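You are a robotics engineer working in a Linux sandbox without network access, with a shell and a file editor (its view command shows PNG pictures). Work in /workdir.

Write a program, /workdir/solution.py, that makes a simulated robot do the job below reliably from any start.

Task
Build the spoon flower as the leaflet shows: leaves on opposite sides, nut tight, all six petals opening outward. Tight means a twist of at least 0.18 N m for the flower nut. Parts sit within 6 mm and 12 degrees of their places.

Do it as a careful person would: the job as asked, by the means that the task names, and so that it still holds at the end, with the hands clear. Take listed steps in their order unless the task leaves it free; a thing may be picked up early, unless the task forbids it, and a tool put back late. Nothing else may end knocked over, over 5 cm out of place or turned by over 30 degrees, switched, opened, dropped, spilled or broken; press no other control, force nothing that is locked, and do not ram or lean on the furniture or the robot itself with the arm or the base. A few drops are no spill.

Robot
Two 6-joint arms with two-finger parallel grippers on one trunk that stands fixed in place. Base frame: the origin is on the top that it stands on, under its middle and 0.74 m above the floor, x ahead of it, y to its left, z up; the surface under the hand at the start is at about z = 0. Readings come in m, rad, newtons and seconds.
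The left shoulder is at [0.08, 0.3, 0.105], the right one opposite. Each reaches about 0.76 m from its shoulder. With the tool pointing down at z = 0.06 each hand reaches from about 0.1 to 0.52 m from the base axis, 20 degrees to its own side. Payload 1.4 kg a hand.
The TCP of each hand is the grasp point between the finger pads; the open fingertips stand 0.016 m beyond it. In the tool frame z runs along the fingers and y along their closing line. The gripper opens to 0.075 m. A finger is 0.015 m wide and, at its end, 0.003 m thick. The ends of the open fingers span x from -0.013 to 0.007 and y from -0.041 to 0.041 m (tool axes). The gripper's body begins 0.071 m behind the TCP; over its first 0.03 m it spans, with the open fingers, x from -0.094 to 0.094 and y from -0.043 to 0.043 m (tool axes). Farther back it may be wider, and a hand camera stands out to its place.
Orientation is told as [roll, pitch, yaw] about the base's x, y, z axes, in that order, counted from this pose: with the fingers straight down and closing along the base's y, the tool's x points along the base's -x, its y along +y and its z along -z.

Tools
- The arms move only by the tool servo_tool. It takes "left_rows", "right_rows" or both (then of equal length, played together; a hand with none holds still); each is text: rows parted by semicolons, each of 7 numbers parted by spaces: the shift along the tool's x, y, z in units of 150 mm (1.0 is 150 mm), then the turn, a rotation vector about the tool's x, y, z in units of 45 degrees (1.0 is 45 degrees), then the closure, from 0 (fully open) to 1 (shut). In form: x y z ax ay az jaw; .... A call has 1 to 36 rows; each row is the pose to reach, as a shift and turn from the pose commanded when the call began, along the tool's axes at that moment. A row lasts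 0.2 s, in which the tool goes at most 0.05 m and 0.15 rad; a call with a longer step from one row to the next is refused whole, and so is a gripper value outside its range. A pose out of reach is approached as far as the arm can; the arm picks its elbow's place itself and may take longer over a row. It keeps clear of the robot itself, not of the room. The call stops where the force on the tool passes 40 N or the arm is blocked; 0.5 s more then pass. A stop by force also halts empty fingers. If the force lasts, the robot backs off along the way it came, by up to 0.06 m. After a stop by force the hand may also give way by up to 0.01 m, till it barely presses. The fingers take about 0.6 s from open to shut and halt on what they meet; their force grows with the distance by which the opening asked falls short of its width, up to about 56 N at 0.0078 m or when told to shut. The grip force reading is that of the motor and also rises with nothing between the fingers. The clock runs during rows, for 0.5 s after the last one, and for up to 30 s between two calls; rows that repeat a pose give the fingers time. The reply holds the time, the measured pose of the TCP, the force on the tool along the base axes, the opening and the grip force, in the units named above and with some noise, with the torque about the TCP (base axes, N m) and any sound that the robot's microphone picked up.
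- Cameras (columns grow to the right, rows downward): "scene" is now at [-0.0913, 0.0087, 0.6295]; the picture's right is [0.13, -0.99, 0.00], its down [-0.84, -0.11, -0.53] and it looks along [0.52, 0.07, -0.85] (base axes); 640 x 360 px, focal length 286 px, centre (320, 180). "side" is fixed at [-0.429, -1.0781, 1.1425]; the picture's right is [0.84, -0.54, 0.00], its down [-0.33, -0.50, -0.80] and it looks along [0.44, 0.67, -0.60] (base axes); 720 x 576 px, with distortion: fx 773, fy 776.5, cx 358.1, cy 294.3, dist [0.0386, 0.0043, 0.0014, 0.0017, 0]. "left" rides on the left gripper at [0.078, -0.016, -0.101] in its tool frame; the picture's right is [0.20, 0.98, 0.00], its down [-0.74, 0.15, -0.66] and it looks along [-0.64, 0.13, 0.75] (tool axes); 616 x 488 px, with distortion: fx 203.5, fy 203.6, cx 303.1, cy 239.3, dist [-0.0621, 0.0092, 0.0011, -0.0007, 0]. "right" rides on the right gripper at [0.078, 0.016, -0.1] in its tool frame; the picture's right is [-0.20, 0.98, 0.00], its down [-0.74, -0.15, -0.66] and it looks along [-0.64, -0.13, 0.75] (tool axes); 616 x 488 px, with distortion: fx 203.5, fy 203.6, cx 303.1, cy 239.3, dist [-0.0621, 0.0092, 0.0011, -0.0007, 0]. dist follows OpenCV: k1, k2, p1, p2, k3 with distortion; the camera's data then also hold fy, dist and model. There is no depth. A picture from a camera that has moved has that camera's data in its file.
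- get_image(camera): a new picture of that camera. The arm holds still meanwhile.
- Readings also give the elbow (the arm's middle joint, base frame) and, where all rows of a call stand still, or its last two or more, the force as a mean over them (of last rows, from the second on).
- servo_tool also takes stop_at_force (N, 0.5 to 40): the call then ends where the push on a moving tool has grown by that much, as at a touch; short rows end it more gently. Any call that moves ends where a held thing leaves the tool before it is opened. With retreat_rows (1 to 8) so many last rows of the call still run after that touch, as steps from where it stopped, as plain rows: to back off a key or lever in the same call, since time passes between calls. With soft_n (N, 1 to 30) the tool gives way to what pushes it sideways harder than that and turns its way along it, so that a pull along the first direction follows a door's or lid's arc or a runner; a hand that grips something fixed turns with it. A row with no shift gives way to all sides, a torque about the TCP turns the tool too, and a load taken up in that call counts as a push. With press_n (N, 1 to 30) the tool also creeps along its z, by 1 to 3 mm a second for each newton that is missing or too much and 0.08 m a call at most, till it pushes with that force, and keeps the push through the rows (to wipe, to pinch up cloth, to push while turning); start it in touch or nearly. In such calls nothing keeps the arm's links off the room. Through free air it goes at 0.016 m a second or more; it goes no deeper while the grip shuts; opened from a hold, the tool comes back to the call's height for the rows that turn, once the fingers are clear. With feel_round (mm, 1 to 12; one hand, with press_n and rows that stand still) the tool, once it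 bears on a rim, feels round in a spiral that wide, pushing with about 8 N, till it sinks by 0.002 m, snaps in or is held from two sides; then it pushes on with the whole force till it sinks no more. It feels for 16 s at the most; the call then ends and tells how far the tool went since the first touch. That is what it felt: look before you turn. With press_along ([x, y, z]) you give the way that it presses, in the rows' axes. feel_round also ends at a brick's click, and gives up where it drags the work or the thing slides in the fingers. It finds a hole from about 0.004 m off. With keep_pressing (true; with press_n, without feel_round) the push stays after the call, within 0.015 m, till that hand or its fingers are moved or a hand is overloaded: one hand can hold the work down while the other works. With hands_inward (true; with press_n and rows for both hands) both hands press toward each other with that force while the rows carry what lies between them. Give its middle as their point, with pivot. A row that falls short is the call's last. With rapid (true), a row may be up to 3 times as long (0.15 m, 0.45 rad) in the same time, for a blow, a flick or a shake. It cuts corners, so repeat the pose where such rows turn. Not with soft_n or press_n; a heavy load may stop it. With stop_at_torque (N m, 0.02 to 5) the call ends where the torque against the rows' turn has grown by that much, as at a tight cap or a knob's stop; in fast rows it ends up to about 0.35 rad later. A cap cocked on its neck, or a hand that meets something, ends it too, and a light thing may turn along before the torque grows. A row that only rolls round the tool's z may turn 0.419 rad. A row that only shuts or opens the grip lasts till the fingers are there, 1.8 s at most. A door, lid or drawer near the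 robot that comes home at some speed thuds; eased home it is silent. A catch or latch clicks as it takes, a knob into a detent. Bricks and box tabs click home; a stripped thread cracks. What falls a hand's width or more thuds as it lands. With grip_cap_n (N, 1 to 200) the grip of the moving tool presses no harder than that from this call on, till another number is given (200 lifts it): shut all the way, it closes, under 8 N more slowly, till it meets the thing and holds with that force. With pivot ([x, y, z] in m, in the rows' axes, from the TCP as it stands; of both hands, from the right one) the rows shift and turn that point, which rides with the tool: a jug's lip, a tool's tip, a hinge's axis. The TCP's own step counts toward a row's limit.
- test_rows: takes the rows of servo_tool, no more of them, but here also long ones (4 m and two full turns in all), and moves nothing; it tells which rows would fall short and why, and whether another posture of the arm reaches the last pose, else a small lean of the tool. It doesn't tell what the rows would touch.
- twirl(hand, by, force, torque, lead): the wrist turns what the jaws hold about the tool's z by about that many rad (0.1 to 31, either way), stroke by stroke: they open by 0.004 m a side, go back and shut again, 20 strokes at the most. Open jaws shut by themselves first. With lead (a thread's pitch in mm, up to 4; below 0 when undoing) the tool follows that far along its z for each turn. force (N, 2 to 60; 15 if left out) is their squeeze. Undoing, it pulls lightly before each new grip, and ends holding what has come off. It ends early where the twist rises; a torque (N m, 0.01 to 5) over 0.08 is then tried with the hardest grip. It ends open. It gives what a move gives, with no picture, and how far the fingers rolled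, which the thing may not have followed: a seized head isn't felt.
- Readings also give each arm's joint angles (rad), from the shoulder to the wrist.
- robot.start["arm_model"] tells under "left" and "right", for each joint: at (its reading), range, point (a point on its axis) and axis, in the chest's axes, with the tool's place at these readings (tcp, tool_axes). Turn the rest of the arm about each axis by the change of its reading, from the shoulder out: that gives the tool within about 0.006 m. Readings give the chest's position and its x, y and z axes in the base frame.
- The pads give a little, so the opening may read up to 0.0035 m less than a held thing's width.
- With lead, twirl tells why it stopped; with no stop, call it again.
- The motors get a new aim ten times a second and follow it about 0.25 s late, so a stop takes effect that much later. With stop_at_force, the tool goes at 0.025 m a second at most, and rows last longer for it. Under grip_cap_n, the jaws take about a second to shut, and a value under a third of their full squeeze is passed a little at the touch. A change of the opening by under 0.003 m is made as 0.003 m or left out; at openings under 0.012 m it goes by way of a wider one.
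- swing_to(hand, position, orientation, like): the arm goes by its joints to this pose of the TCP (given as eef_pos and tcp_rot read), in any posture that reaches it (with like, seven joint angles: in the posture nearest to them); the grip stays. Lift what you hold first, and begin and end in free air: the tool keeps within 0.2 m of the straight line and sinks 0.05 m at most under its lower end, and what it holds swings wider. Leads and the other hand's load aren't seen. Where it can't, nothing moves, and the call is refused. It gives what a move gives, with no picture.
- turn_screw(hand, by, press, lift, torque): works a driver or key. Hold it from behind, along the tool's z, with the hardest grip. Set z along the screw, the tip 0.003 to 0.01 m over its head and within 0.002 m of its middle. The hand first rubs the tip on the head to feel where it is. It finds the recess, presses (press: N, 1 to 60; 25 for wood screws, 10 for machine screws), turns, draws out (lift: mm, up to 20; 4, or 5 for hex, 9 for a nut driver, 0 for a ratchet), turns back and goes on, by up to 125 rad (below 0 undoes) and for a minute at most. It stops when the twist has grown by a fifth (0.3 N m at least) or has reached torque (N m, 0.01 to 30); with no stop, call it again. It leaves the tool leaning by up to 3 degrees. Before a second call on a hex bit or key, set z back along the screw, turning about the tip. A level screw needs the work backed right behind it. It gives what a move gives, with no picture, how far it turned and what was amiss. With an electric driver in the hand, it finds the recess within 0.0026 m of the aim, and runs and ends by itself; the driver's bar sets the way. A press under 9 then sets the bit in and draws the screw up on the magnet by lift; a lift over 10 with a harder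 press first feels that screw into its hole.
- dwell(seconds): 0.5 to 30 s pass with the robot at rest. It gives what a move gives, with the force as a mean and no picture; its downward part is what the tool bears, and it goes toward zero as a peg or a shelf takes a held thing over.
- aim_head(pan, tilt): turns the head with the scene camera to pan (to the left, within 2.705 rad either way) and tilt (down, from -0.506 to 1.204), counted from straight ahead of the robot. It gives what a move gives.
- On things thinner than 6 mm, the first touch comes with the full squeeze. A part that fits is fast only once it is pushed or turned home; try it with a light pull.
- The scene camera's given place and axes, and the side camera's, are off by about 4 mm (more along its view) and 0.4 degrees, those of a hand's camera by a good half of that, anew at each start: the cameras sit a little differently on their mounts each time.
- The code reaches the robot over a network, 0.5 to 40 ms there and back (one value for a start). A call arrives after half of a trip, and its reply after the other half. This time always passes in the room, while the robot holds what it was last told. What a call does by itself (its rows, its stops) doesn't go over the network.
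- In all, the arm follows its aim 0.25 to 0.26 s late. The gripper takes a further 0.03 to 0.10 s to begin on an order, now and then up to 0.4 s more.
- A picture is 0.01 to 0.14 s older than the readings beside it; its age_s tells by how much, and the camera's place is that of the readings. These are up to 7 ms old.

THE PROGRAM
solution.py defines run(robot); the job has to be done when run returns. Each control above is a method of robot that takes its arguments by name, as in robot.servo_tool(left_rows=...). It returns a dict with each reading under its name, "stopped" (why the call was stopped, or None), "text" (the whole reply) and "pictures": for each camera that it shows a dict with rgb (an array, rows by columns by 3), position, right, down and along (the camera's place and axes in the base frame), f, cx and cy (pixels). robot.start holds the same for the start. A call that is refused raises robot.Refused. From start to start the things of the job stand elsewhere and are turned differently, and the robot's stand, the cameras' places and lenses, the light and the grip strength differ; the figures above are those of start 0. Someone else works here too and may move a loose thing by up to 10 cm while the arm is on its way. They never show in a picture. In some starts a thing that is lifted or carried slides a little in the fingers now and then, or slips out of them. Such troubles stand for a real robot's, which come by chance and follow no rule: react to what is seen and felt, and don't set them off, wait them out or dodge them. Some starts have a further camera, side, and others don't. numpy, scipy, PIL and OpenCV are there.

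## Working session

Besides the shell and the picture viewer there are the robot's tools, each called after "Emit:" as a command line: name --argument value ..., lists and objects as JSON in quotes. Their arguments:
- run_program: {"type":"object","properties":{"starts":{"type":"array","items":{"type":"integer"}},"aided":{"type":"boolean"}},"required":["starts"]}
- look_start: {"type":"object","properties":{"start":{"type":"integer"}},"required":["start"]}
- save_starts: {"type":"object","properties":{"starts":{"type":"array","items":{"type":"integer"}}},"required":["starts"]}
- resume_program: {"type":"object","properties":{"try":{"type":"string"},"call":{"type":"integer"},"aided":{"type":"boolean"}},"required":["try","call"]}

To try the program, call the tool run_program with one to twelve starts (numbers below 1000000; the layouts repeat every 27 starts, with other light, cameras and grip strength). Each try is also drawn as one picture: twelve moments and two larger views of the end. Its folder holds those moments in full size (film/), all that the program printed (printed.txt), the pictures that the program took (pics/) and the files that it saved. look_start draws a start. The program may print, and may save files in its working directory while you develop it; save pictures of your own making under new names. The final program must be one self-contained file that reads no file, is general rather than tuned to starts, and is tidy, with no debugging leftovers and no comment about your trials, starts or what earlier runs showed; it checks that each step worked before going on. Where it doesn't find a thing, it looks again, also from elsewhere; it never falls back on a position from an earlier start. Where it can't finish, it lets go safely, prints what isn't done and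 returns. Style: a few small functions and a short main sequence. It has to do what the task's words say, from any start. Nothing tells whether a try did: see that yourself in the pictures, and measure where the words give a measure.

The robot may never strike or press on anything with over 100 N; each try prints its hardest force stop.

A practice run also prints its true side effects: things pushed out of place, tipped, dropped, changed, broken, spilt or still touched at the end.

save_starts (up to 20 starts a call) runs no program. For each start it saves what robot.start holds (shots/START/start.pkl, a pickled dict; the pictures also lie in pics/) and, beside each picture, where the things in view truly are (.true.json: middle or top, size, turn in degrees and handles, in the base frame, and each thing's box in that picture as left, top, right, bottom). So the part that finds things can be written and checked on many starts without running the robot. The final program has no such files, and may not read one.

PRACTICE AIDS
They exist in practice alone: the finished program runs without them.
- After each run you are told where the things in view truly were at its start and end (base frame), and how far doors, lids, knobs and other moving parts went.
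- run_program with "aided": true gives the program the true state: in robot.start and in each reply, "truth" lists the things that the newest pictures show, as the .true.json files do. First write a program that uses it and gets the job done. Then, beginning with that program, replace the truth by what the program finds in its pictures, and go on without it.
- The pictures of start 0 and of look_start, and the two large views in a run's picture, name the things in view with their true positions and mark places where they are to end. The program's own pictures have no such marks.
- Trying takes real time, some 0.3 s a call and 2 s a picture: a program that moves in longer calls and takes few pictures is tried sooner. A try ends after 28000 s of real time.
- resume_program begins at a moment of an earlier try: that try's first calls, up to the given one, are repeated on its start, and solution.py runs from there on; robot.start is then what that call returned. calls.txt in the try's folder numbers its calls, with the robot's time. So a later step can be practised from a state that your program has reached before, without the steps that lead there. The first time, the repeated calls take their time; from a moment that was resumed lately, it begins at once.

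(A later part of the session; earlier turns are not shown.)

```bash
cd /workdir; cat src/a_base.py src/b_camera.py src/c_shapes.py src/d_fit.py
```

```text
"""Builds the spoon flower of the leaflet."""
import contextlib
import copy
import functools
import itertools
import operator

import cv2
import numpy as np
from scipy import ndimage
from scipy.linalg import block_diag
from scipy.spatial import ConvexHull, cKDTree
from scipy.spatial.transform import Rotation

MM, DEG = 0.001, np.pi / 180
RNG = np.random.default_rng(0)


class Failed(Exception):
    """A step did not work."""


class Blocked(Failed):
    """There is no free way."""


# ---------------------------------------------------------------- poses: 4 x 4 matrices or stacks of them

def shift(x=0.0, y=0.0, z=0.0):
    xyz = np.stack(np.broadcast_arrays(x, y, z), -1)
    T = np.tile(np.eye(4), xyz.shape[:-1] + (1, 1))
    T[..., :3, 3] = xyz
    return T


def turn(axis, angle):
    i, j = {"x": (1, 2), "y": (2, 0), "z": (0, 1)}[axis]
    T = np.tile(np.eye(4), np.shape(angle) + (1, 1))
    T[..., i, i] = T[..., j, j] = np.cos(angle)
    T[..., j, i], T[..., i, j] = np.sin(angle), -np.sin(angle)
    return T


def twist(v):
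    """The pose with shift v[:3] and rotation vector v[3:]."""
    T = shift(*v[:3])
    T[:3, :3] = Rotation.from_rotvec(v[3:]).as_matrix()
    return T


def untwist(T):
    return np.r_[T[:3, 3], Rotation.from_matrix(T[:3, :3]).as_rotvec()]


def adjoint(T):
    """The matrix that turns small twists in that frame into twists in the base frame."""
    R = T[:3, :3]
    return np.block([[R, np.cross(T[:3, 3], R.T).T], [np.zeros((3, 3)), R]])


def apply(T, points):
    return np.atleast_2d(points) @ np.swapaxes(T[..., :3, :3], -1, -2) + T[..., None, :3, 3]


def unit(v):
    return v / (np.linalg.norm(v, axis=-1, keepdims=True) + 1e-12)


def wrap(angle, period=2 * np.pi):
    return (angle + period / 2) % period - period / 2


def heading(v):
    return np.arctan2(v[..., 1], v[..., 0])


inv, norm, first = np.linalg.inv, np.linalg.norm, operator.itemgetter(0)
DOWN = turn("y", np.pi)


def pointing(yaw, tilt):
    """A hand with level closing line whose fingers lean from straight down toward yaw."""
    return turn("z", yaw) @ turn("y", -np.asarray(tilt)) @ DOWN


# ---------------------------------------------------------------- kinematics

SHOULDER = {"left": np.array([0.06, 0.3, 0.105]), "right": np.array([0.06, -0.3, 0.105])}
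LINKS = [shift(x=0.02), shift(z=0.264), shift(-0.06, 0, 0.245), shift(z=0.074), shift(), shift(0.044, 0, 0.1662)]
AXES = "zyyyxz"
LOW = np.array([-2.5, -1.535, 0.55, -1.535, -1.42, -2.059])
HIGH = np.array([2.5, 2.059, 3.054, 1.535, 1.42, 2.059])
LINK_WEIGHED, LINK_MASSES = np.array([1, 2, 4, 5]), np.array([1.4, 1, 0.8, 0.8])
LINK_CENTRES = np.array([(0, 0, 0.13, 1), (-0.03, 0, 0.12, 1), (0, 0, 0, 1), (0.015, 0, 0.08, 1)])


def frames(side, q):
    """The frames of the six joints and of the tool."""
    T, out = shift(*SHOULDER[side]), []
    for j in range(6):
        out.append(T @ turn(AXES[j], q[..., j]))
        T = out[-1] @ LINKS[j]
    return out + [T]


def forward(side, q):
    return frames(side, q)[-1]


def backward(side, T):
    """Joint angles for tool poses; out of reach they lie outside the limits."""
    wrist = (T @ inv(LINKS[5]))[..., :3, 3] - SHOULDER[side]
    base = heading(wrist)
    M = turn("z", -base) @ T
    pitch = wrap(np.arctan2(M[..., 0, 2], M[..., 2, 2]) - 2) + 2
    r = np.hypot(wrist[..., 0], wrist[..., 1]) - 0.02 - 0.074 * np.sin(pitch)
    z = wrist[..., 2] - 0.074 * np.cos(pitch)
    upper, fore = 0.264, np.hypot(0.245, 0.06)
    bend = np.arccos(np.clip((r * r + z * z - upper ** 2 - fore ** 2) / (2 * upper * fore), -1, 1))
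    lean = np.arctan2(r, z) - np.arctan2(fore * np.sin(bend), upper + fore * np.cos(bend))
    elbow = bend + np.arctan2(0.06, 0.245)
    return np.stack([base, lean, elbow, pitch - lean - elbow, -np.arcsin(np.clip(M[..., 1, 2], -1, 1)),
                     np.arctan2(M[..., 1, 0], M[..., 1, 1])], -1)


def slack(q):
    """How far the joints are from their limits, and the wrist from the first joint's axis."""
    lean, fore, pitch = np.moveaxis(np.cumsum(q[..., 1:4], -1), -1, 0)
    radius = 0.02 + 0.264 * np.sin(lean) + 0.245 * np.sin(fore) - 0.06 * np.cos(fore) + 0.074 * np.sin(pitch)
    return np.minimum(np.minimum(q - LOW, HIGH - q).min(-1), 5 * (radius - 0.06))


def jacobian(side, q):
    """The twist of the hand for each joint."""
    return np.array([adjoint(F)[:, 3 + "xyz".index(axis)] for F, axis in zip(frames(side, q), AXES)]).T


def sag(side, q):
    """The pattern in which the joints give under the arm's weight."""
    F = np.stack(frames(side, q)[:6], -3)
    lever = (F[..., None, LINK_WEIGHED, :2, :] @ LINK_CENTRES[..., None])[..., 0] - F[..., None, :2, 3]
    moment = (lever * (LINK_MASSES * (np.arange(6)[:, None] <= LINK_WEIGHED))[..., None]).sum(-2)
    axis = np.stack([F[..., j, :2, "xyz".index(AXES[j])] for j in range(6)], -2)
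    torque = 9.81 * (axis[..., 1] * moment[..., 0] - axis[..., 0] * moment[..., 1])
    return torque * np.array([0, 0.05, 0.1, 0.25, 0.7, 0]) * DEG
# ---------------------------------------------------------------- cameras

MOUNT = {"left": twist([0.07816, -0.01608, -0.10106, -0.59919, -0.48825, 1.30391]),
         "right": twist([0.07807, 0.01617, -0.10019, -0.51501, -0.63256, 1.68987])}
# An arm's errors: six joint zeros, six plays, the sag, six figures each for its own seat and its camera's.
ERROR_MEAN = np.r_[np.zeros(6), np.array([0.1, 0.03, 0.04, 0.08, 0.2, 0.25]) * DEG, 1.1, 0, 0, 0, 0, -0.8 * DEG, np.zeros(7)]
ERROR_SPREAD = np.r_[np.array([0.2, 1, 1.2, 2.5, 1.6, 2.2, 0.06, 0.03, 0.04, 0.06, 0.15, 0.2]) * DEG, 0.4,
                     [20 * MM] * 3, [0.4 * DEG] * 3, [2 * MM] * 3, [0.25 * DEG] * 3]
JOINT_NOISE = np.array([0.06, 0.04, 0.05, 0.08, 0.12, 0.15]) * DEG
FINE = 128                                          # steps into which a smoothed picture cuts each grey level
HOME = np.array([0, 0.431, 1.328, 1.384, 0, 0])     # in this posture the hand's place is read nearly right


def joint_errors(side, q, play):
    """The matrix that turns an arm's errors into true minus read joint angles."""
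    return np.c_[np.eye(6), -np.diag(play), sag(side, q), np.zeros((6, 12))]


def hand_motion(side, q, play):
    """The matrix that turns small changes of an arm's errors into the twist of its hand."""
    seat = np.c_[np.zeros((6, 13)), adjoint(shift(*SHOULDER[side])), np.zeros((6, 6))]
    return jacobian(side, q) @ joint_errors(side, q, play) + seat


def error_weight(side):
    """The inverse covariance of an arm's errors."""
    at_home = (adjoint(shift(*-forward(side, HOME)[:3, 3])) @ hand_motion(side, HOME, np.zeros(6)))[:3] / (3 * MM)
    return np.diag(ERROR_SPREAD ** -2) + at_home.T @ at_home


class View:
    """A picture and the pose of its camera."""

    def __init__(self, picture, arm, robot_balls):
        self.arm, self.size = arm, picture["rgb"].shape[1::-1]
        self.smooth = cv2.GaussianBlur((picture["rgb"].astype(np.uint16) + 12) * FINE, (0, 0), 0.7)
        self.f = np.array([picture["f"], picture.get("fy", picture["f"])])
        self.centre = np.array([picture["cx"], picture["cy"]])
        self.dist = np.array(picture.get("dist", np.zeros(5)), float)
        self.T = shift(*picture["position"])
        self.T[:3, :3] = Rotation.from_matrix(np.c_[picture["right"], picture["down"], picture["along"]]).as_matrix()
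        if arm:
            self.q = backward(arm.side, self.T @ inv(MOUNT[arm.side]))
            self.play, self.gap, self.noise = arm.play, arm.gap, np.zeros(6)
            self.place()
        self.open = self.past_robot(robot_balls)

    def past_robot(self, balls):
        """The mask of the pixels in which the robot is not in the way."""
        rows, columns = np.mgrid[2:self.size[1]:4, 2:self.size[0]:4]
        reach = balls[:, :3] - self.eye
        ahead = self.rays(np.c_[columns.ravel(), rows.ravel()]) @ reach.T
        free = (ahead < np.sqrt(np.maximum((reach ** 2).sum(1) - balls[:, 3] ** 2, 0))).all(1)
        mask = cv2.resize(free.reshape(rows.shape).astype(np.uint8), self.size)
        for solid in hand_solids(self.gap) if self.arm else []:
            cv2.fillConvexPoly(mask, cv2.convexHull(self.project(apply(self.hand, solid.points)).astype(np.int32)), 0)
        return cv2.erode(mask, np.ones((7, 7)), borderValue=0)

    def place(self):
        errors = joint_errors(self.arm.side, self.q, self.play) @ self.arm.errors
        self.hand = self.arm.base @ forward(self.arm.side, self.q + errors + self.noise)
        self.T = self.hand @ self.arm.mount()

    def motion(self):
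        """How the camera moves with its arm's errors and with the noise of its own joint angles."""
        return np.c_[hand_motion(self.arm.side, self.q, self.play)[:, :-6], adjoint(self.T), jacobian(self.arm.side, self.q)]

    @property
    def eye(self):
        return self.T[:3, 3]

    def project(self, points):
        """Pixels of points; those behind the camera land outside the picture."""
        P = (points - self.eye) @ self.T[:3, :3]
        z = np.maximum(P[..., 2], 1e-4)
        x, y = np.clip(P[..., 0] / z, -2.5, 2.5), np.clip(P[..., 1] / z, -2.5, 2.5)
        k1, k2, p1, p2, k3 = self.dist
        r = x * x + y * y
        return np.stack([x * k + 2 * p1 * x * y + p2 * (r + 2 * x * x),
                         y * k + 2 * p2 * x * y + p1 * (r + 2 * y * y)], -1) * self.f + self.centre

    def flat(self, pixels):
        """Pixels as undistorted points at unit depth."""
        points = ((pixels - self.centre) / self.f).reshape(-1, 1, 2)
        return cv2.undistortPointsIter(points, np.eye(3), self.dist, None, None, (3, 30, 1e-9))[:, 0]

    def rays(self, pixels):
        return unit(np.c_[self.flat(pixels), np.ones(len(pixels))]) @ self.T[:3, :3].T

    def inside(self, pixels, border=3):
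        return ((pixels > border) & (pixels < np.array(self.size) - 1 - border)).all(-1)

    def shows(self, pixels):
        return sample(self.open, pixels) > 0
# ---------------------------------------------------------------- shapes, in millimetres

def thin(points, pitch):
    return points[np.unique(np.round(points / pitch), axis=0, return_index=True)[1]]


class Solid:
    """A convex body with points along its edges."""

    def __init__(self, points, pitch=2.0):
        self.points = np.asarray(points, float) * MM
        hull = ConvexHull(self.points)
        self.planes = np.unique(hull.equations.round(7), axis=0)
        rows = []
        for a, (corners, neighbours) in enumerate(zip(hull.simplices, hull.neighbors)):
            for k, b in enumerate(neighbours):
                if a < b and hull.equations[a, :3] @ hull.equations[b, :3] < 0.99999:
                    p, q = self.points[np.delete(corners, k)]
                    if np.cross(*hull.equations[[a, b], :3]) @ (q - p) < 0:
                        p, q = q, p
                    n = max(1, round(norm(q - p) / (pitch * MM)))
                    rows += [(p + (q - p) * (i + 0.5) / n, unit(q - p), *hull.equations[[a, b], :3]) for i in range(n)]
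        self.edges = np.array(rows)

    def skin(self, pitch=2.5 * MM):
        """Points all over the surface."""
        points = []
        for corners in self.points[ConvexHull(self.points).simplices]:
            n = int(norm(corners - np.roll(corners, 1, 0), axis=1).max() / pitch) + 1
            points.append(np.array([(i, j, n - i - j) for i in range(n + 1) for j in range(n + 1 - i)]) / n @ corners)
        return thin(np.vstack(points), pitch)

    def placed(self, T):
        solid = copy.copy(self)
        solid.points, solid.planes = apply(T, self.points), self.planes @ inv(T)
        return solid

    def hides(self, eye, points, margin):
        """Which of the points lie behind this body, grown by the margin."""
        height = self.planes[:, :3] @ eye + self.planes[:, 3] - margin
        rate = (points - eye) @ self.planes[:, :3].T
        with np.errstate(divide="ignore", invalid="ignore"):
            t = -height / rate
        return np.where(rate < 0, t, 0).max(1) < np.where(rate >= 0, t, 1).min(1).clip(max=1)


def box(x, y, z):
    return np.array(list(itertools.product(x, y, z)), float)


def ring(radius, z, n=24, phase=0.0):
    angle = phase + np.arange(n) * 2 * np.pi / n
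    return np.c_[radius * np.cos(angle), radius * np.sin(angle), np.full(n, z)]


def drum(radius, low, high, n=24, phase=0.0):
    return np.r_[ring(radius, low, n, phase), ring(radius, high, n, phase)]


FINGER = np.array([(6.5, 0, 16), (-8.5, 0, 16), (6.5, 3, 16), (-8.5, 3, 16), (6.5, 0, -70), (6.5, 23, -70),
                   (-85, 0, -70), (-85, 23, -70)], float)
PALM = Solid(box((-105, 5), (-45, 45), (-110, -68)), 20)
WRIST = Solid(drum(31, -200, -105, 12) - [44, 0, 0], 20)


@functools.lru_cache(64)
def hand_solids(gap):
    finger = FINGER + [0, gap / 2 / MM, 0]
    return [Solid(finger, 20), Solid(finger * [1, -1, 1], 20), PALM, WRIST]


class Shape:
    """A thing: convex solids and the rims of the holes in their tops."""

    def __init__(self, solids, rims=()):
        self.solids = [Solid(points) for points in solids]
        self.points = np.vstack([s.points for s in self.solids])
        lids = [Solid(np.r_[rim, rim - [0, 0, 10]], 1.5).edges for rim in rims]
        self.middle = (self.points.min(0) + self.points.max(0)) / 2
        self.skin = np.vstack([s.skin() for s in self.solids])
        self.edges = np.vstack([s.edges for s in self.solids] + [e[(abs(e[:, 1, 2]) < 0.5) & (e[:, 0, 2] > e[:, 0, 2].mean())]
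                                                                 for e in lids])

    def joined(self, other, T):
        """The same with another shape on it in that pose."""
        both = copy.copy(self)
        edges = other.edges @ T[:3, :3].T + np.outer([1, 0, 0, 0], T[:3, 3])
        both.solids, both.edges = self.solids + [solid.placed(T) for solid in other.solids], np.r_[self.edges, edges]
        both.points, both.skin = np.r_[self.points, apply(T, other.points)], np.r_[self.skin, apply(T, other.skin)]
        return both

    def near(self, point, radius):
        """The same with only the edges around that point."""
        piece = copy.copy(self)
        piece.edges = self.edges[norm(self.edges[:, 0] - point, axis=1) < radius]
        return piece


def bar(p, q, width, thickness):
    """A bar between two points (x, z)."""
    across = unit(np.array([q[1] - p[1], 0, p[0] - q[0]])) * thickness / 2
    return [np.array([x, y, z]) + side * across for x, z in (p, q) for y in (-width / 2, width / 2) for side in (-1, 1)]


def bowl(frame, length, width, egg):
    """A spoon's bowl with its rim in the frame's x-y plane."""
    x, y, _ = ring(1, 0, 36).T
    rim = np.c_[x * length / 2, y * width / 2 * (1 - egg * x), 0 * x]
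    return apply(frame, np.vstack([rim * k - [0, 0, 8.3 * (1 - k ** 2.2)] for k in (1, 0.85, 0.6, 0.25)]) * MM) / MM


def hexagon(radius, low, high):
    """A six-sided prism with a flat toward x."""
    return drum(radius, low, high, 6, np.pi / 6)


def six(points):
    return list(apply(turn("z", np.arange(6) * np.pi / 3), points))


BOWLS = {"leaf": shift(0.0593, 0, 0.0293) @ turn("y", -32 * DEG), "petal": shift(0.0238, 0, 0.0539) @ turn("y", -50.7 * DEG)}
PEGS = (-110, -55), (-110, 0), (-110, 55), (-50, 55), (20, 55), (100, -45), (100, 40)
SHAPES = {
    "stand": Shape([np.r_[drum(55, 0, 16, 48), ring(52, 20, 48)], hexagon(4.65, 20, 169), np.r_[drum(3.9, 169, 188), ring(3, 189)]]),
    "petal board": Shape([box((-135, 135), (-75, 75), (1.5, 9))]
                         + [box((x - 3, x + 3), (y - 5, y + 5), (10, 22.5)) for x in (-105, -15, 75) for y in (-40, 40)]),
    "stem board": Shape([box((-140, 140), (-85, 85), (1.5, 9))] + [box((x - 12, x + 12), (23, 31), (10, 19.5)) for x in (-50, 20)]
                        + [drum(3.5, 10, 22, 12) + [x, y, 0] for x, y in PEGS]),
    "sleeve": Shape([drum(8, 0, 36)], [ring(5.2, 36)]),
    "leaf": Shape([hexagon(10.4, 0, 12), bar((9, 3.8), (33.5, 12.8), 6, 2), bowl(BOWLS["leaf"], 63.5, 35.7, 0.16)],
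                  [ring(4.8, 12, 6, np.pi / 6)]),
    "holder": Shape([drum(26.8, 0, 4.4, 36), hexagon(12.5, 4, 18)] + six(box((17.8, 24.2), (-5.3, 5.3), (4.3, 18.3))),
                    [ring(4.8, 18, 6, np.pi / 6)]),
    "disc": Shape([drum(15, 0, 8, 36)], [ring(4.5, 8)]),
    "nut": Shape([drum(7.8, 0, 13), np.r_[drum(12.5, 14, 25), drum(11.5, 13, 26)]], [ring(4, 26)]),
    "petal": Shape([box((-1, 1), (-3.2, 3.2), (0, 24.8)), bar((0, 24.8), (7.3, 32.8), 6.2, 1.8), bowl(BOWLS["petal"], 57.7, 36.7, 0.14)]),
}
# ---------------------------------------------------------------- fitting shapes to the edges in pictures

TONES = np.float32([[0.25, 0.5, 0.25], [2, -2, 0], [1, 1, -2]]).T


def tones(view):
    """Lightness and two colour channels, all independent of the exposure."""
    return cv2.transform(np.log(cv2.GaussianBlur(view.smooth, (0, 0), 0.6), dtype=np.float32), TONES.T)


def sample(image, pixels):
    flat = pixels.reshape(-1, 2).astype(np.float32)
    flat = np.pad(flat, ((0, -len(flat) % 512 or 512 * (not len(flat))), (0, 0))).reshape(-1, 512, 2)
    values = cv2.remap(image, flat, None, cv2.INTER_LINEAR, borderMode=cv2.BORDER_REPLICATE)
    return values.reshape(flat.size // 2, -1)[:pixels.size // 2].reshape(pixels.shape[:-1] + image.shape[2:])


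def outline(shape, T, view, screens=()):
    """Points (in the shape's frame) of the edges that the view shows, and their outward normals in the picture."""
    eye = apply(inv(T), view.eye)[0]
    point, along, left, right = np.swapaxes(shape.edges, 0, 1)
    a, b = ((eye - point) * left).sum(1) > 0, ((eye - point) * right).sum(1) > 0
    keep = (a != b) | (a & b & ((left * right).sum(1) < 0.7))
    point, along = point[keep], along[keep] * np.where(a[keep], -1, 1)[:, None]
    keep = view.inside(view.project(apply(T, point)))
    for solid in shape.solids:
        keep &= ~solid.hides(eye, point, -0.1 * MM)
    for solids, S in list(screens) + ([(hand_solids(view.gap), view.hand)] if view.arm else []):
        for solid in solids:
            keep &= ~solid.hides(apply(inv(S), view.eye)[0], apply(inv(S) @ T, point), 0.8 * MM)
    point, along = point[keep], along[keep]
    step = view.project(apply(T, point + along * MM)) - view.project(apply(T, point))
    return point, unit(step)[:, ::-1] * [1, -1]


def nearest_edges(view, pixels, normals, reach):
    """How far along its normal each pixel is from an edge, and how clear that edge is (0 to 1)."""
    offsets = np.arange(-reach - 1, reach + 1.01, 0.5)
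    strip = sample(view.smooth, pixels[:, None] + offsets[:, None] * normals[:, None]).astype(np.float32)
    offsets, slope = offsets[1:-1], norm((strip[:, 2:] - strip[:, :-2]) / strip.mean(1, keepdims=True) @ TONES, axis=-1)
    peak = (slope[:, 1:-1] >= slope[:, :-2]) & (slope[:, 1:-1] >= slope[:, 2:])
    merit = peak * np.sqrt(slope[:, 1:-1]) * np.exp(-0.7 * (offsets[1:-1] / reach) ** 2)
    i, k = np.arange(len(pixels)), merit.argmax(1) + 1
    before, at, after = slope[i, k - 1], slope[i, k], slope[i, k + 1]
    between = np.clip(0.5 * (before - after) / (before - 2 * at + after - 1e-9), -0.5, 0.5)
    return offsets[k] + 0.5 * between, peak[i, k - 1] * at ** 2 / (at ** 2 + 0.04 ** 2)


@functools.lru_cache(4)
def edge_maps(view):
    """For eight directions, how clearly (0 to 255) each pixel lies on an edge across it. In the dark, grain mimics edges."""
    tone, maps, most = cv2.transform(np.log(view.smooth, dtype=np.float32), TONES.T), [], 0
    faint = 0.05 ** 2 + (2.6 * FINE / view.smooth[..., 1].astype(np.float32)) ** 2
    y, x = np.mgrid[-2:3, -2:3]
    for angle in np.arange(8) * np.pi / 8:
        across, along = np.cos(angle) * x + np.sin(angle) * y, np.cos(angle) * y - np.sin(angle) * x
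        kernel = across * np.exp(-across ** 2 - along ** 2 / 4)
        sharp = cv2.transform(cv2.filter2D(tone, -1, kernel / (kernel * across).sum()) ** 2, np.ones((1, 3))) + 1e-9
        peak = cv2.dilate(sharp, np.uint8((abs(along) < 0.6) & (abs(across) < 1.5)))
        maps.append((255 * sharp / (sharp + faint) * (sharp / peak) ** 2, sharp))
        most = np.maximum(most, sharp)
    return np.array([np.uint8(clear * ((sharp / most) ** 2) ** 2) for clear, sharp in maps])


def shifted_edges(view, pixels, normals, reach):
    """The same for the one shift of all the pixels that lays them best on edges."""
    shifts = np.mgrid[-reach:reach + 1, -reach:reach + 1].reshape(2, -1)
    shifts, maps = shifts[:, norm(shifts, axis=0) <= reach], edge_maps(view)
    direction = np.round(heading(normals) * 8 / np.pi).astype(int) % 8
    at = np.ravel_multi_index((direction, *pixels.round().astype(int).T[::-1]), maps.shape, mode="clip")
    met = maps.take(at[:, None] + [1, maps.shape[2]] @ shifts, mode="clip")
    best = (met.sum(0) * (1 - 0.25 * (norm(shifts, axis=0) / reach) ** 2)).argmax()
    return normals @ shifts[:, best], met[:, best] / 255


def colour_edges(view, pixels, outward, reach, colour):
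    """The same for the edges at which that colour ends."""
    width = 5 if reach > 15 else 3
    offsets = np.arange(-reach - width, reach + width + 1)
    strip = sample(view.colours, (pixels[:, None] + offsets[:, None] * outward[:, None]).round())
    strip = np.minimum(strip, STEEL) == min(list(COLOURS).index(colour), STEEL)     # all greys count as one
    drop = ndimage.correlate1d(strip / width, [1] * width + [0] + [-1] * width)[:, width:-width]
    best = (drop - 0.2 * (offsets[width:-width] / reach) ** 2).argmax(1)
    return offsets[width + best], (drop[np.arange(len(best)), best] > 0.7) * view.shows(pixels) * 0.3


def evidence(shape, T, view, reach, screens=(), colour=None):
    """Normal equations for the twist that takes the shape's edges to those in the picture, and how well each is met."""
    points, normals = outline(shape, T, view, screens)
    points = apply(T, points)
    pixels = view.project(points)
    finder = nearest_edges if reach <= 5 else shifted_edges
    if reach > 5 and colour and hasattr(view, "colours"):
        finder = functools.partial(colour_edges, colour=colour)
    miss, clear = finder(view, pixels, normals, reach)
    stray = miss / (0.35 * reach) * (finder is not shifted_edges)
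    pull = ((view.project(points + 1e-5 * np.eye(3)[:, None]) - pixels) * normals).sum(-1).T / 1e-5
    J = np.c_[pull, np.cross(points, pull)]
    density = min(1, view.f[0] * 2 * MM / norm(T[:3, 3] - view.eye))
    trust = density * clear / (1 + stray ** 2) ** 2 / (0.4 * reach) ** 2
    return J.T @ (J * trust[:, None]), J.T @ (trust * miss), clear * np.exp(-0.5 * (miss / 0.6) ** 2)


def fit(shape, T, views, spread, reaches=(4, 3, 2, 2, 1.5, 1.5), screens=(), loose=0.7 * MM, colour=None, frame=None):
    """Refines a pose. The spread tells how far it may move along and about the frame's axes, or else its own.
    Each camera may be off by loose across its ray, and then by more along it, since a thing's size tells little of
    its distance. Returns the pose and how well each of its edge points is met."""
    start, offsets, middle = T, np.zeros((len(views), 3)), apply(T, shape.edges[:, 0].mean(0))[0]
    axes = adjoint(np.eye(4) if frame is None else inv(T) @ frame) * spread
    rays = [(middle - view.eye) * (0.05 if loose else 0) for view in views]
    doubts = [(loose + 1e-6) ** 2 * np.eye(3) + np.outer(ray, ray) for ray in rays]
    weight = inv(block_diag(axes @ axes.T, *doubts))
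    for reach in reaches:
        H, g, found = weight.copy(), -weight @ np.r_[untwist(inv(start) @ T), offsets.ravel()], [np.zeros(1)]
        for k, view in enumerate(views):
            seen = shift(*offsets[k]) @ T
            A, b, met = evidence(shape, seen, view, reach, screens, colour)
            M = np.c_[adjoint(seen), np.kron(np.eye(len(views))[k], np.eye(6, 3))]
            H, g, found = H + M.T @ A @ M, g + M.T @ b, found + [met]
        change = np.linalg.solve(H, g)
        T, offsets = T @ twist(change[:6]), offsets + change[6:].reshape(-1, 3)
    return T, np.concatenate(found)


def best_fit(shape, starts, views, spread, *more, **options):
    """The best of the fits from several poses."""
    return max((fit(shape, T, views, spread, *more, **options) for T in starts), key=lambda each: (each[1] - 0.25).sum())


def search(shape, T, views, spread, *more, frame=None, **options):
    """The best fit from that pose and from random ones within the spread, and then from others ever nearer to it."""
    frame = T if frame is None else frame
    for scale in 1, 0.6, 0.3:
        starts = [T] + [frame @ twist(jolt) @ inv(frame) @ T for jolt in RNG.normal(0, scale, (8, 6)) * spread]
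        T, met = best_fit(shape, starts, views, spread, *more, frame=frame, **options)
    return T, met


def calibrate(world, views, things, reaches):
    """Adjusts the things' poses and the arms' errors together till all pictures agree.
    Once a part has been mounted with them, the errors stay as they are."""
    arms, starts = world.arms, [thing.T for thing in things]
    means = [arm.errors if world.built else ERROR_MEAN for arm in arms]
    blocks = [error_weight(arm.side) * (1e8 if world.built else 1) for arm in arms] + [np.diag(JOINT_NOISE ** -2)] * len(views)
    blocks += [np.diag(thing.spread ** -2) for thing in things]
    weight, cuts = block_diag(*blocks), np.cumsum([len(block) for block in blocks])[:-1]
    column = dict(zip([*arms, *views, *things], np.split(np.arange(len(weight)), cuts)))
    for reach in reaches:
        state = np.concatenate([arm.errors - mean for arm, mean in zip(arms, means)] + [view.noise for view in views]
                               + [untwist(inv(start) @ thing.T) for start, thing in zip(starts, things)])
        H, g = weight.copy(), -weight @ state
        for view in views:
            motion = view.motion()
            for thing in things:
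                if norm(thing.middle - view.eye) < 0.55:
                    A, b, _ = evidence(thing.shape, thing.T, view, reach, colour=KINDS[thing.kind][0] if reach > 12 else None)
                    M, k = np.c_[-motion, adjoint(thing.T)], np.r_[column[view.arm], column[view], column[thing]]
                    H[np.ix_(k, k)] += M.T @ A @ M
                    g[k] += M.T @ b
        change = np.linalg.solve(H, g)
        for arm in arms:
            arm.errors = arm.errors + change[column[arm]]
        for view in views:
            view.noise = view.noise + change[column[view]]
            view.place()
        for thing in things:
            thing.T = thing.T @ twist(change[column[thing]])
```

```bash
cd /workdir; cat src/e_arm.py src/f_room.py src/g_world.py src/h_grasp.py
```

```text
# ---------------------------------------------------------------- arms

WIGGLE = np.array([0.4, 0.42, -0.7, 0.8, 0.8, 0.8]) * DEG   # twice this, to and fro, just frees the joints from friction
STIFFNESS = np.array([80, 80, 80, 10, 10, 10])              # of the joints, in N m per rad


class Arm:
    """An arm, with the model that turns its readings into true poses."""

    def __init__(self, robot, side):
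        self.robot, self.side = robot, side
        self.errors, self.play = ERROR_MEAN.copy(), np.zeros(6)
        self.q, self.jaw, self.bias = None, 0.0, np.zeros(6)
        self.read(robot.start)
        self.resume()

    def read(self, reply):
        T = shift(*reply[self.side + "_eef_pos"])
        T[:3, :3] = Rotation.from_euler("xyz", reply[self.side + "_tcp_rot"]).as_matrix()
        q = backward(self.side, T @ DOWN)
        if self.q is not None:
            self.play = np.clip(self.play + np.where(abs(q - self.q) > 0.1 * DEG, q - self.q, 0) / (0.25 * DEG), -1, 1)
        self.q, self.gap, self.reply = q, reply[self.side + "_finger_gap"], reply

    def resume(self):
        """Makes the present pose the commanded one. If that is refused, the next way through free air makes up for it."""
        self.command = forward(self.side, self.q)
        angles = Rotation.from_matrix((self.command @ DOWN)[:3, :3]).as_euler("xyz")
        self.sure = False
        with contextlib.suppress(self.robot.Refused):
            self.read(self.robot.swing_to(hand=self.side, position=self.command[:3, 3].tolist(), orientation=angles.tolist()))
            self.sure = True

    @property
    def base(self):
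        return shift(*SHOULDER[self.side]) @ twist(self.errors[13:19]) @ shift(*-SHOULDER[self.side])

    def mount(self):
        return MOUNT[self.side] @ twist(self.errors[-6:])

    def offsets(self, q):
        return self.errors[:6] + self.errors[12] * sag(self.side, q)

    def true(self, q):
        return self.base @ forward(self.side, q + self.offsets(q))

    @property
    def pose(self):
        return self.true(self.q - self.errors[6:12] * self.play)

    def joints(self, T):
        """The readings at which the hand has that true pose."""
        q = backward(self.side, inv(self.base) @ T)
        return q - self.offsets(q - self.errors[:6])

    def send(self, path, **options):
        """Commands one set of joint angles a row."""
        for at in range(0, len(path), 36):
            poses = forward(self.side, np.clip(path[at:at + 36], LOW, HIGH))
            rows = [np.r_[untwist(T) / np.repeat([0.15, np.pi / 4], 3), self.jaw] for T in inv(self.command) @ poses]
            text = "; ".join(" ".join(f"{x:.7f}" for x in row) for row in rows)
            self.read(self.robot.servo_tool(**{self.side + "_rows": text}, **options))
            self.command = poses[-1]
            stop, short = self.reply["stopped"], any("out of reach" in key for key in self.reply)
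            if stop or short:
                self.resume()
                raise Failed(f"the {self.side} arm {stop}") if stop else Blocked(f"the {self.side} arm fell short")

    def steps(self, goal, stride=1.0):
        """The way from here to these joint angles, cut into rows."""
        T = forward(self.side, np.linspace(self.q, goal, 12))
        moves = np.array([untwist(step) for step in inv(T[:-1]) @ T[1:]])
        size = 11 * max(norm(moves[:, :3], axis=1).max() / 0.04, norm(moves[:, 3:], axis=1).max() / 0.125)
        return np.linspace(self.q, goal, int(size / stride) + 2)

    def travel(self, goal, clearance=None):
        """Goes straight to these joint angles, slowly where there is little room, and leads by as much as friction holds back."""
        rows = self.steps(goal)
        room = ndimage.minimum_filter1d(clearance(rows), 3) if clearance else np.ones(len(rows))
        time = np.cumsum(0.03 / room.clip(0.008, 0.03))
        share = np.interp(np.linspace(time[0], time[-1], int(time[-1] - time[0]) + 2), time, np.linspace(0, 1, len(rows)))
        lead = np.clip(goal - self.q, -abs(WIGGLE), abs(WIGGLE)) - self.bias
        self.send(self.q + np.outer(np.r_[share, 1, 1], goal - self.q) + lead, rapid=True)
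        if not self.sure:
            self.resume()

    def wiggle(self, path, strength=2.3, fade=4):
        """Follows the path with a slight tremble, which frees the joints from friction and then dies away."""
        if slack(path[-1]) < 0:
            raise Failed(f"the {self.side} arm does not reach that far")
        sizes = np.r_[np.full(len(path), strength), np.linspace(strength, 1.4, fade + 1)[1:], 0]
        path = np.array(list(path) + [path[-1]] * (fade + 1))
        size = WIGGLE + [0, abs(sag(self.side, path[-1])[1]), 0, 0, 0, 0]     # a loaded shoulder has more friction
        self.send(path - self.bias + np.outer(sizes * (-1.0) ** np.arange(-len(sizes), 0), size), rapid=True)
        self.play = np.zeros(6)

    def settle(self, T, within=0.6 * MM, tries=3):
        """Brings the hand, in free air, exactly to a pose nearby."""
        for _ in range(tries):
            q = self.joints(T)
            self.wiggle(self.steps(q, 0.3)[1:], 3.1, 10)
            self.bias = np.clip(self.bias + 0.5 * (self.q - q), -1.6 * DEG, 1.6 * DEG)
            if norm((self.pose - T)[:3, 3]) < within:
                break

    def glide(self, start, end, step=2 * MM, strength=2.3):
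        """Moves the hand slowly along a straight line."""
        move = untwist(inv(start) @ end)
        n = max(2, int(np.ceil(max(norm(move[:3]) / step, norm(move[3:]) / (15 * step)))))
        self.wiggle(self.joints(np.array([start @ twist(move * (i + 1) / n) for i in range(n)])), strength)

    def press(self, T, point, force):
        """With the hand in that pose, pushes a point of it straight down for a moment.
        A command that merely lay lower would push it sideways as well."""
        q = self.joints(T)
        give = (adjoint(shift(*-point)) @ jacobian(self.side, q))[2] / STIFFNESS
        self.wiggle(q - np.outer(force * np.minimum(np.arange(1, 10) / 4, 1), give))
        self.send([self.q])

    def grip(self, gap, force=200):
        """Opens the fingers to that gap, or for 0 shuts them with that force."""
        self.jaw = float(np.clip(1 - gap / 0.075, 0, 1))
        self.send([backward(self.side, self.command)] * (2 if gap else 6), grip_cap_n=force)
# ---------------------------------------------------------------- keeping clear of things

def chain(p, q, radius, n):
    """Balls (x, y, z, radius) along a line, from millimetres."""
    return np.c_[np.linspace(p, q, n), np.full(n, radius)] * MM


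def finger_balls():
    balls = []
    for z in (14.5, 10, 4, -3, -12, -24, -40, -58):
        radius, back = 1.5 + (16 - z) * 0.116, -8.5 - (16 - z) * 0.89
        balls.append(chain((6.5 - radius, radius, z), (back + radius, radius, z), radius, 5))
    return np.vstack(balls)


FINGER_BALLS = finger_balls()
HAND_BALLS = np.vstack([chain((-16, y, -90), (-86, y, -90), 25, 4) for y in (-25, 0, 25)]
                       + [chain((-44, 0, -125), (-44, 0, -170), 35, 2), chain((0, 0, -130), (70, 0, -130), 14, 4)])
LENS_BALL = np.array([[92, 20, -120, 24]]) * MM
COARSE = np.r_[0:2 * len(FINGER_BALLS):7, -len(HAND_BALLS) - 1:0]     # enough of the hand's balls to keep other links off
LINK_BALLS = {1: chain((0, 0, 60), (0, 0, 264), 42, 5), 2: np.r_[chain((0, -18, 0), (0, 18, 0), 45, 2),
              chain((-60, 0, 50), (-60, 0, 245), 38, 5)],
              3: np.r_[chain((0, 0, 37), (0, 0, 74), 45, 2), chain((-40, 0, 74), (-70, 0, 74), 31, 2)]}
GUARD = chain((-20, -40, -90), (-20, 40, -90), 45, 2)   # the hand as the robot's own guard against collisions sees it
BERTH = np.outer(np.repeat([15, 38, 8], [5, 7, 4]), [0, 0, 0, MM])  # how much wider it takes the links, between the arms
TRUNK = np.vstack([chain((0, 0, 10), (0, 0, 50), 50, 2), chain((0, 0, 80), (-120, 0, 450), 30, 10)]
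                  + [chain(s / MM - [0, 0, 85], s / MM, 73, 3) for s in SHOULDER.values()])


def carry(T, balls):
    centres = apply(T, balls[:, :3])
    return np.concatenate([centres, np.broadcast_to(balls[:, 3:], centres.shape[:-1] + (1,))], -1)


def hand_balls(side, gap):
    finger = FINGER_BALLS + [0, gap / 2, 0, 0]
    return np.vstack([finger, finger * [1, -1, 1, 1], HAND_BALLS, LENS_BALL * [1, 1 if side == "right" else -1, 1, 1]])


def body(arm, q, gap):
    """Balls that cover the hand, and others that cover the arm."""
    hand = arm.true(q)
    F = frames(arm.side, backward(arm.side, hand))
    links = np.concatenate([carry(F[j], balls) for j, balls in LINK_BALLS.items()], -2)
    return carry(hand, hand_balls(arm.side, gap)), links


def apart(balls, others):
    """The least distance between two sets of balls."""
    a, b = np.float32(balls[..., :, None, :]), np.float32(others[..., None, :, :])
    return (np.sqrt(sum((a[..., k] - b[..., k]) ** 2 for k in range(3))) - a[..., 3] - b[..., 3]).min((-1, -2))


class Space:
    """The free space of one arm, as things stand."""

    def __init__(self, arm, other, points, limits):
        self.arm, self.tree, self.limits = arm, cKDTree(points, balanced_tree=False, compact_nodes=False), limits
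        self.other = self.guarded = np.array([[0, 0, -9, 0]])
        if other:
            hand, links = body(other, other.q, other.gap)
            self.other, self.guarded = np.r_[hand[COARSE], links], np.r_[hand[COARSE], links + BERTH]

    def free(self, balls):
        """How far the balls are from the things and from the bench."""
        distance = self.tree.query(balls[..., :3], distance_upper_bound=balls[..., 3].max(initial=0) + 0.04)[0]
        return (np.minimum(distance, balls[..., 2]) - balls[..., 3]).min(-1)

    def clearance(self, q, gap, load=None):
        """The room left at these joint angles; all but the fingers need 8 mm more."""
        hand, links = body(self.arm, q, gap)
        fingers, bulk = np.split(hand, [2 * len(FINGER_BALLS)], -2)
        whole, wide, guard = (np.concatenate([hand[..., COARSE, :], rest], -2)
                              for rest in (links, links + BERTH, carry(self.arm.true(q), GUARD)))
        inside = np.minimum(whole[..., :3] - self.limits[0], self.limits[1] - whole[..., :3]).min(-1) - whole[..., 3]
        room = [self.free(bulk), self.free(links), apart(guard, TRUNK), apart(guard, links[..., :5, :]),
                apart(links[..., 5:, :], TRUNK), apart(wide, self.guarded) - 2 * MM, inside.min(-1)]
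        room = np.minimum(np.min(room, 0) - 8 * MM, self.free(fingers))
        if load is not None:
            load = carry(self.arm.true(q), load)
            room = np.min([room, self.free(load), apart(load[..., ::5, :], np.r_[TRUNK, self.other])], 0)
        return np.where(slack(q) > 0, room, -1)

    def advance(self, a, b, gap, load, ends, margin):
        """How far the straight way between joint angles stays clear by the margin, or near its ends by what they have."""
        q = np.linspace(a, b, 2 + int(abs(b - a).max() / 0.04))
        tips = forward(self.arm.side, q)[:, :3, 3]
        need = np.min([np.minimum(room - MM + 12 * margin * norm(tips - tip, axis=1), margin) for tip, room in ends], 0)
        for at in range(0, len(q), 12):
            tight = np.flatnonzero(self.clearance(q[at:at + 12], gap, load) < need[at:at + 12])
            if len(tight):
                return q[max(0, at + tight[0] - 2)]
        return b

    def route(self, start, goal, gap, load=None):
        """Joint angles that lead to the goal: two trees of free ways grow, mostly upward, till they meet."""
        side, pair = self.arm.side, np.array([start, goal])
        ends = list(zip(forward(side, pair)[:, :3, 3], self.clearance(pair, gap, load)))
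        for margin in (15 * MM, 8 * MM, 2 * MM) if ends[1][1] > -8 * MM else ():
            advance = functools.partial(self.advance, gap=gap, load=load, ends=ends, margin=margin)
            trees, new = [[[start]], [[goal]]], [start]
            for attempt in range(200):
                grown, facing = trees[attempt % 2], trees[1 - attempt % 2]
                if attempt:
                    way = grown[RNG.integers(len(grown)) * RNG.integers(2)]
                    raised = shift(*RNG.normal(0, 0.02 + attempt * 5e-4, 2), RNG.uniform(0.02, 0.2)) @ forward(side, way[-1])
                    aim = np.clip(backward(side, raised) + RNG.normal(0, attempt * 3e-3, 6), LOW + 0.1, HIGH - 0.1)
                    new = way + [advance(way[-1], aim)]
                    if norm(new[-1] - way[-1]) < 0.05:
                        continue
                    grown.append(new)
                rest = min(facing, key=lambda way: norm(way[-1] - new[-1]))
                end = advance(rest[-1], new[-1])
                if end is new[-1]:
                    way = (new + rest[::-1])[::1 - 2 * (attempt % 2)]
                    for i in range(len(way)):
                        far = next((k for k in range(len(way) - 1, i + 1, -1) if advance(way[i], way[k]) is way[k]), i + 1)
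                        del way[i + 1:far]
                    return way[1:]
                if norm(end - rest[-1]) > 0.05:
                    facing.append(rest + [end])
        raise Blocked(f"no free way for the {side} arm")
# ---------------------------------------------------------------- what is known of the bench

FOLDED = np.array([0, -20, 75, 80, 0, 0]) * DEG
FIXTURES = "stand", "stem board", "petal board"
# The steps of the leaflet: the part, its height on the stand in mm and its turn in degrees.
STEPS = [("sleeve", 20, 0), ("leaf", 56, 0), ("sleeve", 68, 0), ("leaf", 104, 180), ("sleeve", 116, 0), ("holder", 152, 0),
         ("disc", 170, 0), ("nut", 185, 0)] + [("petal", 156.8, yaw) for yaw in (0, 120, 240, 60, 180, 300)]
LEAF, HOLDER, NUT = 1, 5, 7


class Part:
    def __init__(self, kind, T, score=1.0):
        self.kind, self.shape, self.T, self.score = kind, SHAPES[kind], T, score
        self.arm, self.hold, self.width = None, None, None
        self.spread = np.array([0.03, 0.03, 1e-4, 1e-4, 1e-4, 0.2] if kind in FIXTURES else [5 * MM] * 3 + [0.1] * 3)

    @property
    def middle(self):
        return apply(self.T, self.shape.middle)[0]

    def load(self):
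        """Balls that cover the part, in the frame of the hand that holds it."""
        points = apply(self.hold, thin(self.shape.skin, 5 * MM))
        return np.c_[points, np.full(len(points), MM)]


class World:
    def __init__(self, robot):
        self.robot, self.left, self.right = robot, Arm(robot, "left"), Arm(robot, "right")
        self.arms, self.parts, self.end = (self.left, self.right), [], None
        self.built, self.tight = {}, False                      # for each step done, its part's pose on the stand
        self.stand = Part("stand", turn("z", -np.pi / 2))       # its x is the way that the first leaf points
        self.clutter, self.limits = np.array([[0, 0, -1.0]]), np.array([[-0.35, -0.8, -1], [0.9, 0.9, 2]])

    def other(self, arm):
        return self.right if arm is self.left else self.left

    def look(self, arm=None):
        """A picture by the arm's camera, or else by the head's."""
        camera, balls = arm.side if arm else "scene", [np.minimum(TRUNK, [9, 9, 9, 45 * MM])]
        for each in self.arms:
            hand, links = body(each, each.q, each.gap)
            balls += [links + [0, 0, 0, 10 * MM]] + ([] if each is arm else [hand + [0, 0, 0, 3 * MM]])
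        return View(self.robot.get_image(camera=camera)["pictures"][camera], arm, np.vstack(balls))

    def loose(self, kind):
        return [part for part in self.parts if part.kind == kind]

    def to_do(self):
        return [step for step in range(len(STEPS)) if step not in self.built]

    def seat(self, step):
        """Where the part of a step belongs."""
        kind, height, yaw = STEPS[step]
        if kind == "petal":
            holder = self.built.get(HOLDER, np.eye(4))
            return self.stand.T @ turn("z", heading(holder[:3, 0]) + yaw * DEG) @ shift(21 * MM, 0, height * MM)
        return self.stand.T @ turn("z", yaw * DEG) @ shift(z=height * MM)

    def record(self, step, T):
        """Notes that the part of a step sits on the stand in that pose, or for None that it does not."""
        self.built.pop(step, None)
        if T is not None:
            self.built[step] = inv(self.stand.T) @ T
        self.stand.shape = SHAPES["stand"]
        for k, pose in self.built.items():
            self.stand.shape = self.stand.shape.joined(SHAPES[STEPS[k][0]], pose)

    def held(self, arm):
        return next((part for part in self.parts if part.arm is arm), None)

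    def space(self, arm, without=(), alone=False, later=False):
        """The arm's free space. Alone, the other arm is taken to be out of the way; later, the flower to be finished."""
        for part in self.parts:
            if part.arm:
                part.T = part.arm.pose @ part.hold
        things = [part for part in self.parts if part.arm is not arm and part not in without]
        things += [Part(STEPS[step][0], self.seat(step)) for step in self.to_do() if later]
        points = np.vstack([self.clutter] + [apply(part.T, part.shape.skin) for part in things])
        return Space(arm, None if alone else self.other(arm), points, self.limits)

    def follow(self, arm, goal):
        """Takes the arm to these joint angles along a free way."""
        part, space = self.held(arm), self.space(arm)
        load = part and part.load()
        for q in space.route(arm.q, goal, arm.gap, load):
            arm.travel(q, functools.partial(space.clearance, gap=arm.gap, load=load))

    def make_room(self, arm, poses):
        """Sends the other arm off if it is in the way of these hand poses."""
        q, part = arm.joints(poses), self.held(arm)
        with_it, alone = (self.space(arm, alone=alone).clearance(q, arm.gap, part and part.load()) for alone in (False, True))
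        if (with_it < np.minimum(alone, 10 * MM)).any():
            self.park(self.other(arm))

    def move(self, arm, T):
        """Takes the hand to a pose, if need be after sending the other arm off."""
        self.make_room(arm, T)
        try:
            self.follow(arm, arm.joints(T))
        except Blocked:
            self.park(self.other(arm))
            self.follow(arm, arm.joints(T))

    def open(self, arm, gap):
        """Sets the empty fingers to that gap, if need be after drawing back from what is near."""
        space = self.space(arm)
        if min(space.clearance(arm.q, each) for each in np.linspace(arm.gap, gap, 8)) < 3 * MM:
            self.park(arm)
        arm.grip(gap)

    def park(self, arm):
        """Folds the arm up, turned away from the other one."""
        folded = FOLDED + np.outer([25, 10, 0, -10], [DEG if arm is self.left else -DEG, 0, 0, 0, 0, 0])
        self.follow(arm, folded[np.minimum(self.space(arm).clearance(folded, arm.gap), 0.02).argmax()])
# ---------------------------------------------------------------- choosing a grasp

PAD = shift(2 * MM, 0, 11.5 * MM)      # the spot on the finger pads that meets a part
SPARE, LIFT = 12 * MM, 35 * MM         # how much wider than a part the fingers open, and from how far they come
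AROUND, OVER = range(0, 360, 12), range(-180, 180, 6)
FACES = BOWLS["petal"] @ shift(12 * MM, 0, -3 * MM) @ turn("x", np.pi / 2)
# How a part is held to be mounted: its width there, the spots, and the hand's headings, tilts and best tilt.
MAIN_GRASPS = [("sleeve", 16, [shift(z=25 * MM)], AROUND, range(0, 91, 9), 54),
               ("leaf", 18, [shift(z=6 * MM), shift(z=8.5 * MM)], (-150, -30, 30, 150), range(-20, 66, 5), 55),
               ("holder", 47.2, [shift(z=12.5 * MM)], range(30, 360, 60), range(-10, 46, 5), 25),
               ("disc", 30, [shift(z=7.7 * MM)], AROUND, range(0, 41, 5), 20),
               ("nut", 25, [shift(z=19 * MM)], AROUND, range(20, 41, 5), 30),
               ("petal", 36, [shift(21.3 * MM, 0, 50.1 * MM)], (0, 180), range(-180, 180, 4), 58),
               ("petal", 7, [FACES], (0, 180), OVER, 50)]
# How it is held so that the other hand can take it over.
OTHER_GRASPS = [("sleeve", 16, [shift(z=7 * MM)], AROUND, range(90, 181, 9), 120),
                ("leaf", 6, [shift(22 * MM, 0, 9.5 * MM)], (0, 180), OVER, 150),
                ("holder", 52, [shift(z=2 * MM)], AROUND, range(135, 181, 9), 180),
                ("disc", 30, [shift(z=0.3 * MM)], AROUND, range(140, 181, 8), 180),
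                ("nut", 15.6, [shift(z=5 * MM)], AROUND, range(72, 181, 9), 135),
                ("petal", 6, [shift(z=9 * MM), shift(z=19 * MM)], (0, 180), OVER, 100),
                ("petal", 39, [BOWLS["petal"] @ shift(-3 * MM)], (-25, 25, 155, 205), range(-60, 61, 6), 0)]


class Grasps:
    """Poses of the hand in a part's frame, the merit of each, and how wide the part is there."""

    def __init__(self, poses, merit, width):
        self.poses, self.merit, self.width = poses, merit, width

    def rated(self, room, least=-2 * MM):
        """Those that have at least that much room, which adds to their merit; the best come first."""
        merit = self.merit + np.minimum(room, 4 * MM) + 3 * np.minimum(room - MM, 0)
        order = np.argsort(-merit)
        order = order[room[order] >= least]
        return Grasps(self.poses[order], merit[order], self.width)

    def some(self, count):
        """The best and a few others."""
        keep = np.unique(np.geomspace(1, len(self.merit), count).astype(int)) - 1 if len(self.merit) > count else slice(None)
        return Grasps(self.poses[keep], self.merit[keep], self.width)

    @property
    def best(self):
        return self.merit.max(initial=-np.inf)


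def family(kind, width, spots, yaws, tilts, best):
    poses = np.array([spot @ pointing(yaw * DEG, tilt * DEG) @ inv(PAD) for spot in spots for yaw in yaws for tilt in tilts])
    balls = carry(poses, hand_balls("left", (width + 4) * MM))
    poses = poses[(cKDTree(SHAPES[kind].skin).query(balls[..., :3])[0] - balls[..., 3]).min(1) > MM]
    return Grasps(poses, -abs(np.arccos(-poses[:, 2, 2].clip(-1, 1)) / DEG - best) * 0.05 * MM, width * MM)


@functools.cache
def grasps(kind, main=True):
    return [family(*row) for row in (MAIN_GRASPS if main else OTHER_GRASPS) if row[0] == kind]


def room_along(space, stations):
    """The least clearance over stations, each a stack of hand poses and a gap. Near the joints' limits it counts less."""
    q = [space.arm.joints(poses) for poses, _ in stations]
    ease = np.min([slack(each) for each in q], 0)
    room = np.where(ease > 3 * DEG, (ease / DEG - 2) * 0.4 * MM, -1)
    for each, (_, gap) in zip(q, stations):
        good = room > -2 * MM
        if good.any():
            room[good] = np.minimum(room[good], space.clearance(each[good], gap))
    return room


def to_pick(space, T, choice, least=-2 * MM):
    """The grasps with which the hand can come down on a part that lies in that pose."""
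    poses, width = T @ choice.poses, choice.width
    stations = [(shift(z=lift) @ poses, width + SPARE) for lift in (0, LIFT / 3, LIFT)] + [(poses, width)]
    return choice.rated(room_along(space, stations), least)


def resting(kind, pitch, askew=(0, 0, 0)):
    """The pose of a part that rests in that pitch on the bench, at the origin."""
    lean = twist(np.r_[0, 0, 0, askew]) @ turn("y", pitch * DEG)
    skin = apply(lean, SHAPES[kind].skin)
    return shift(*-skin[:, :2].mean(0), -skin[:, 2].min()) @ lean


def pitch_of(part):
    return max(KINDS[part.kind][1], key=lambda pitch: turn("y", pitch * DEG)[2, :3] @ part.T[2, :3])


def from_above(kind, pitch, choice):
    """The grasps that keep the hand off the bench, wherever a part may lie in that pitch."""
    balls = carry(resting(kind, pitch) @ choice.poses, hand_balls("left", choice.width + SPARE))
    fingers, bulk = np.split(balls[..., 2] - balls[..., 3], [2 * len(FINGER_BALLS)], 1)
    return choice.rated(np.minimum(fingers.min(1), bulk.min(1) - 8 * MM), 1.5 * MM)


def free_places(space, kind, pitches, askew=0):
    """Random poses in which a part could rest on the bare bench; the later ones are askew by up to that angle."""
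    for lean in np.linspace(-0.3 * askew, askew, 2000).clip(0):
        place = shift(*RNG.uniform([0.1, -0.3], [0.5, 0.45])) @ turn("z", RNG.uniform(0, 2 * np.pi))
        place = place @ resting(kind, RNG.choice(pitches), RNG.normal(0, lean, 3))
        points = apply(place, SHAPES[kind].skin[::10])
        if space.tree.query(points)[0].min() > 22 * MM and (points < space.limits[1] - 0.1).all():
            yield place


def ways_to_move(world, part, later=False):
    """Each arm with the grasps in which it can pick the part up."""
    spaces = [world.space(arm, [part], alone=True, later=later) for arm in world.arms]
    return [(space.arm, to_pick(space, part.T, choice).some(30))
            for space in spaces for choice in grasps(part.kind) + grasps(part.kind, False)]


def ease(world, part, later=False):
    return max(choice.best for _, choice in ways_to_move(world, part, later))


def better_place(world, part, taker, wanted):
    """An arm, its grasps and a place to put the part, from where the taker can pick it up as wanted."""
    spaces = {arm: world.space(arm, [part], alone=True, later=True) for arm in world.arms}
    ways, found = ways_to_move(world, part), []
    for count, place in enumerate(free_places(spaces[taker], part.kind, [pitch_of(part)])):
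        after = to_pick(spaces[taker], place, wanted.some(30), MM).best
        for arm, choice in ways:
            if choice.best > -1 and (after > -1 or count % 10 == 0):
                there = to_pick(spaces[arm], place, choice)
                merit = there.best + max(after, -0.05) - norm(place[:2, 3] - [0.25, 0]) / 100
                found += [(merit, arm, there, place)] * len(there.poses[:1])
        if count > 60 and sum(merit > -0.02 for merit, *_ in found) > 8:
            break
    if not found:
        raise Failed(f"no way to move a {part.kind}")
    return max(found, key=first)[1:]
```

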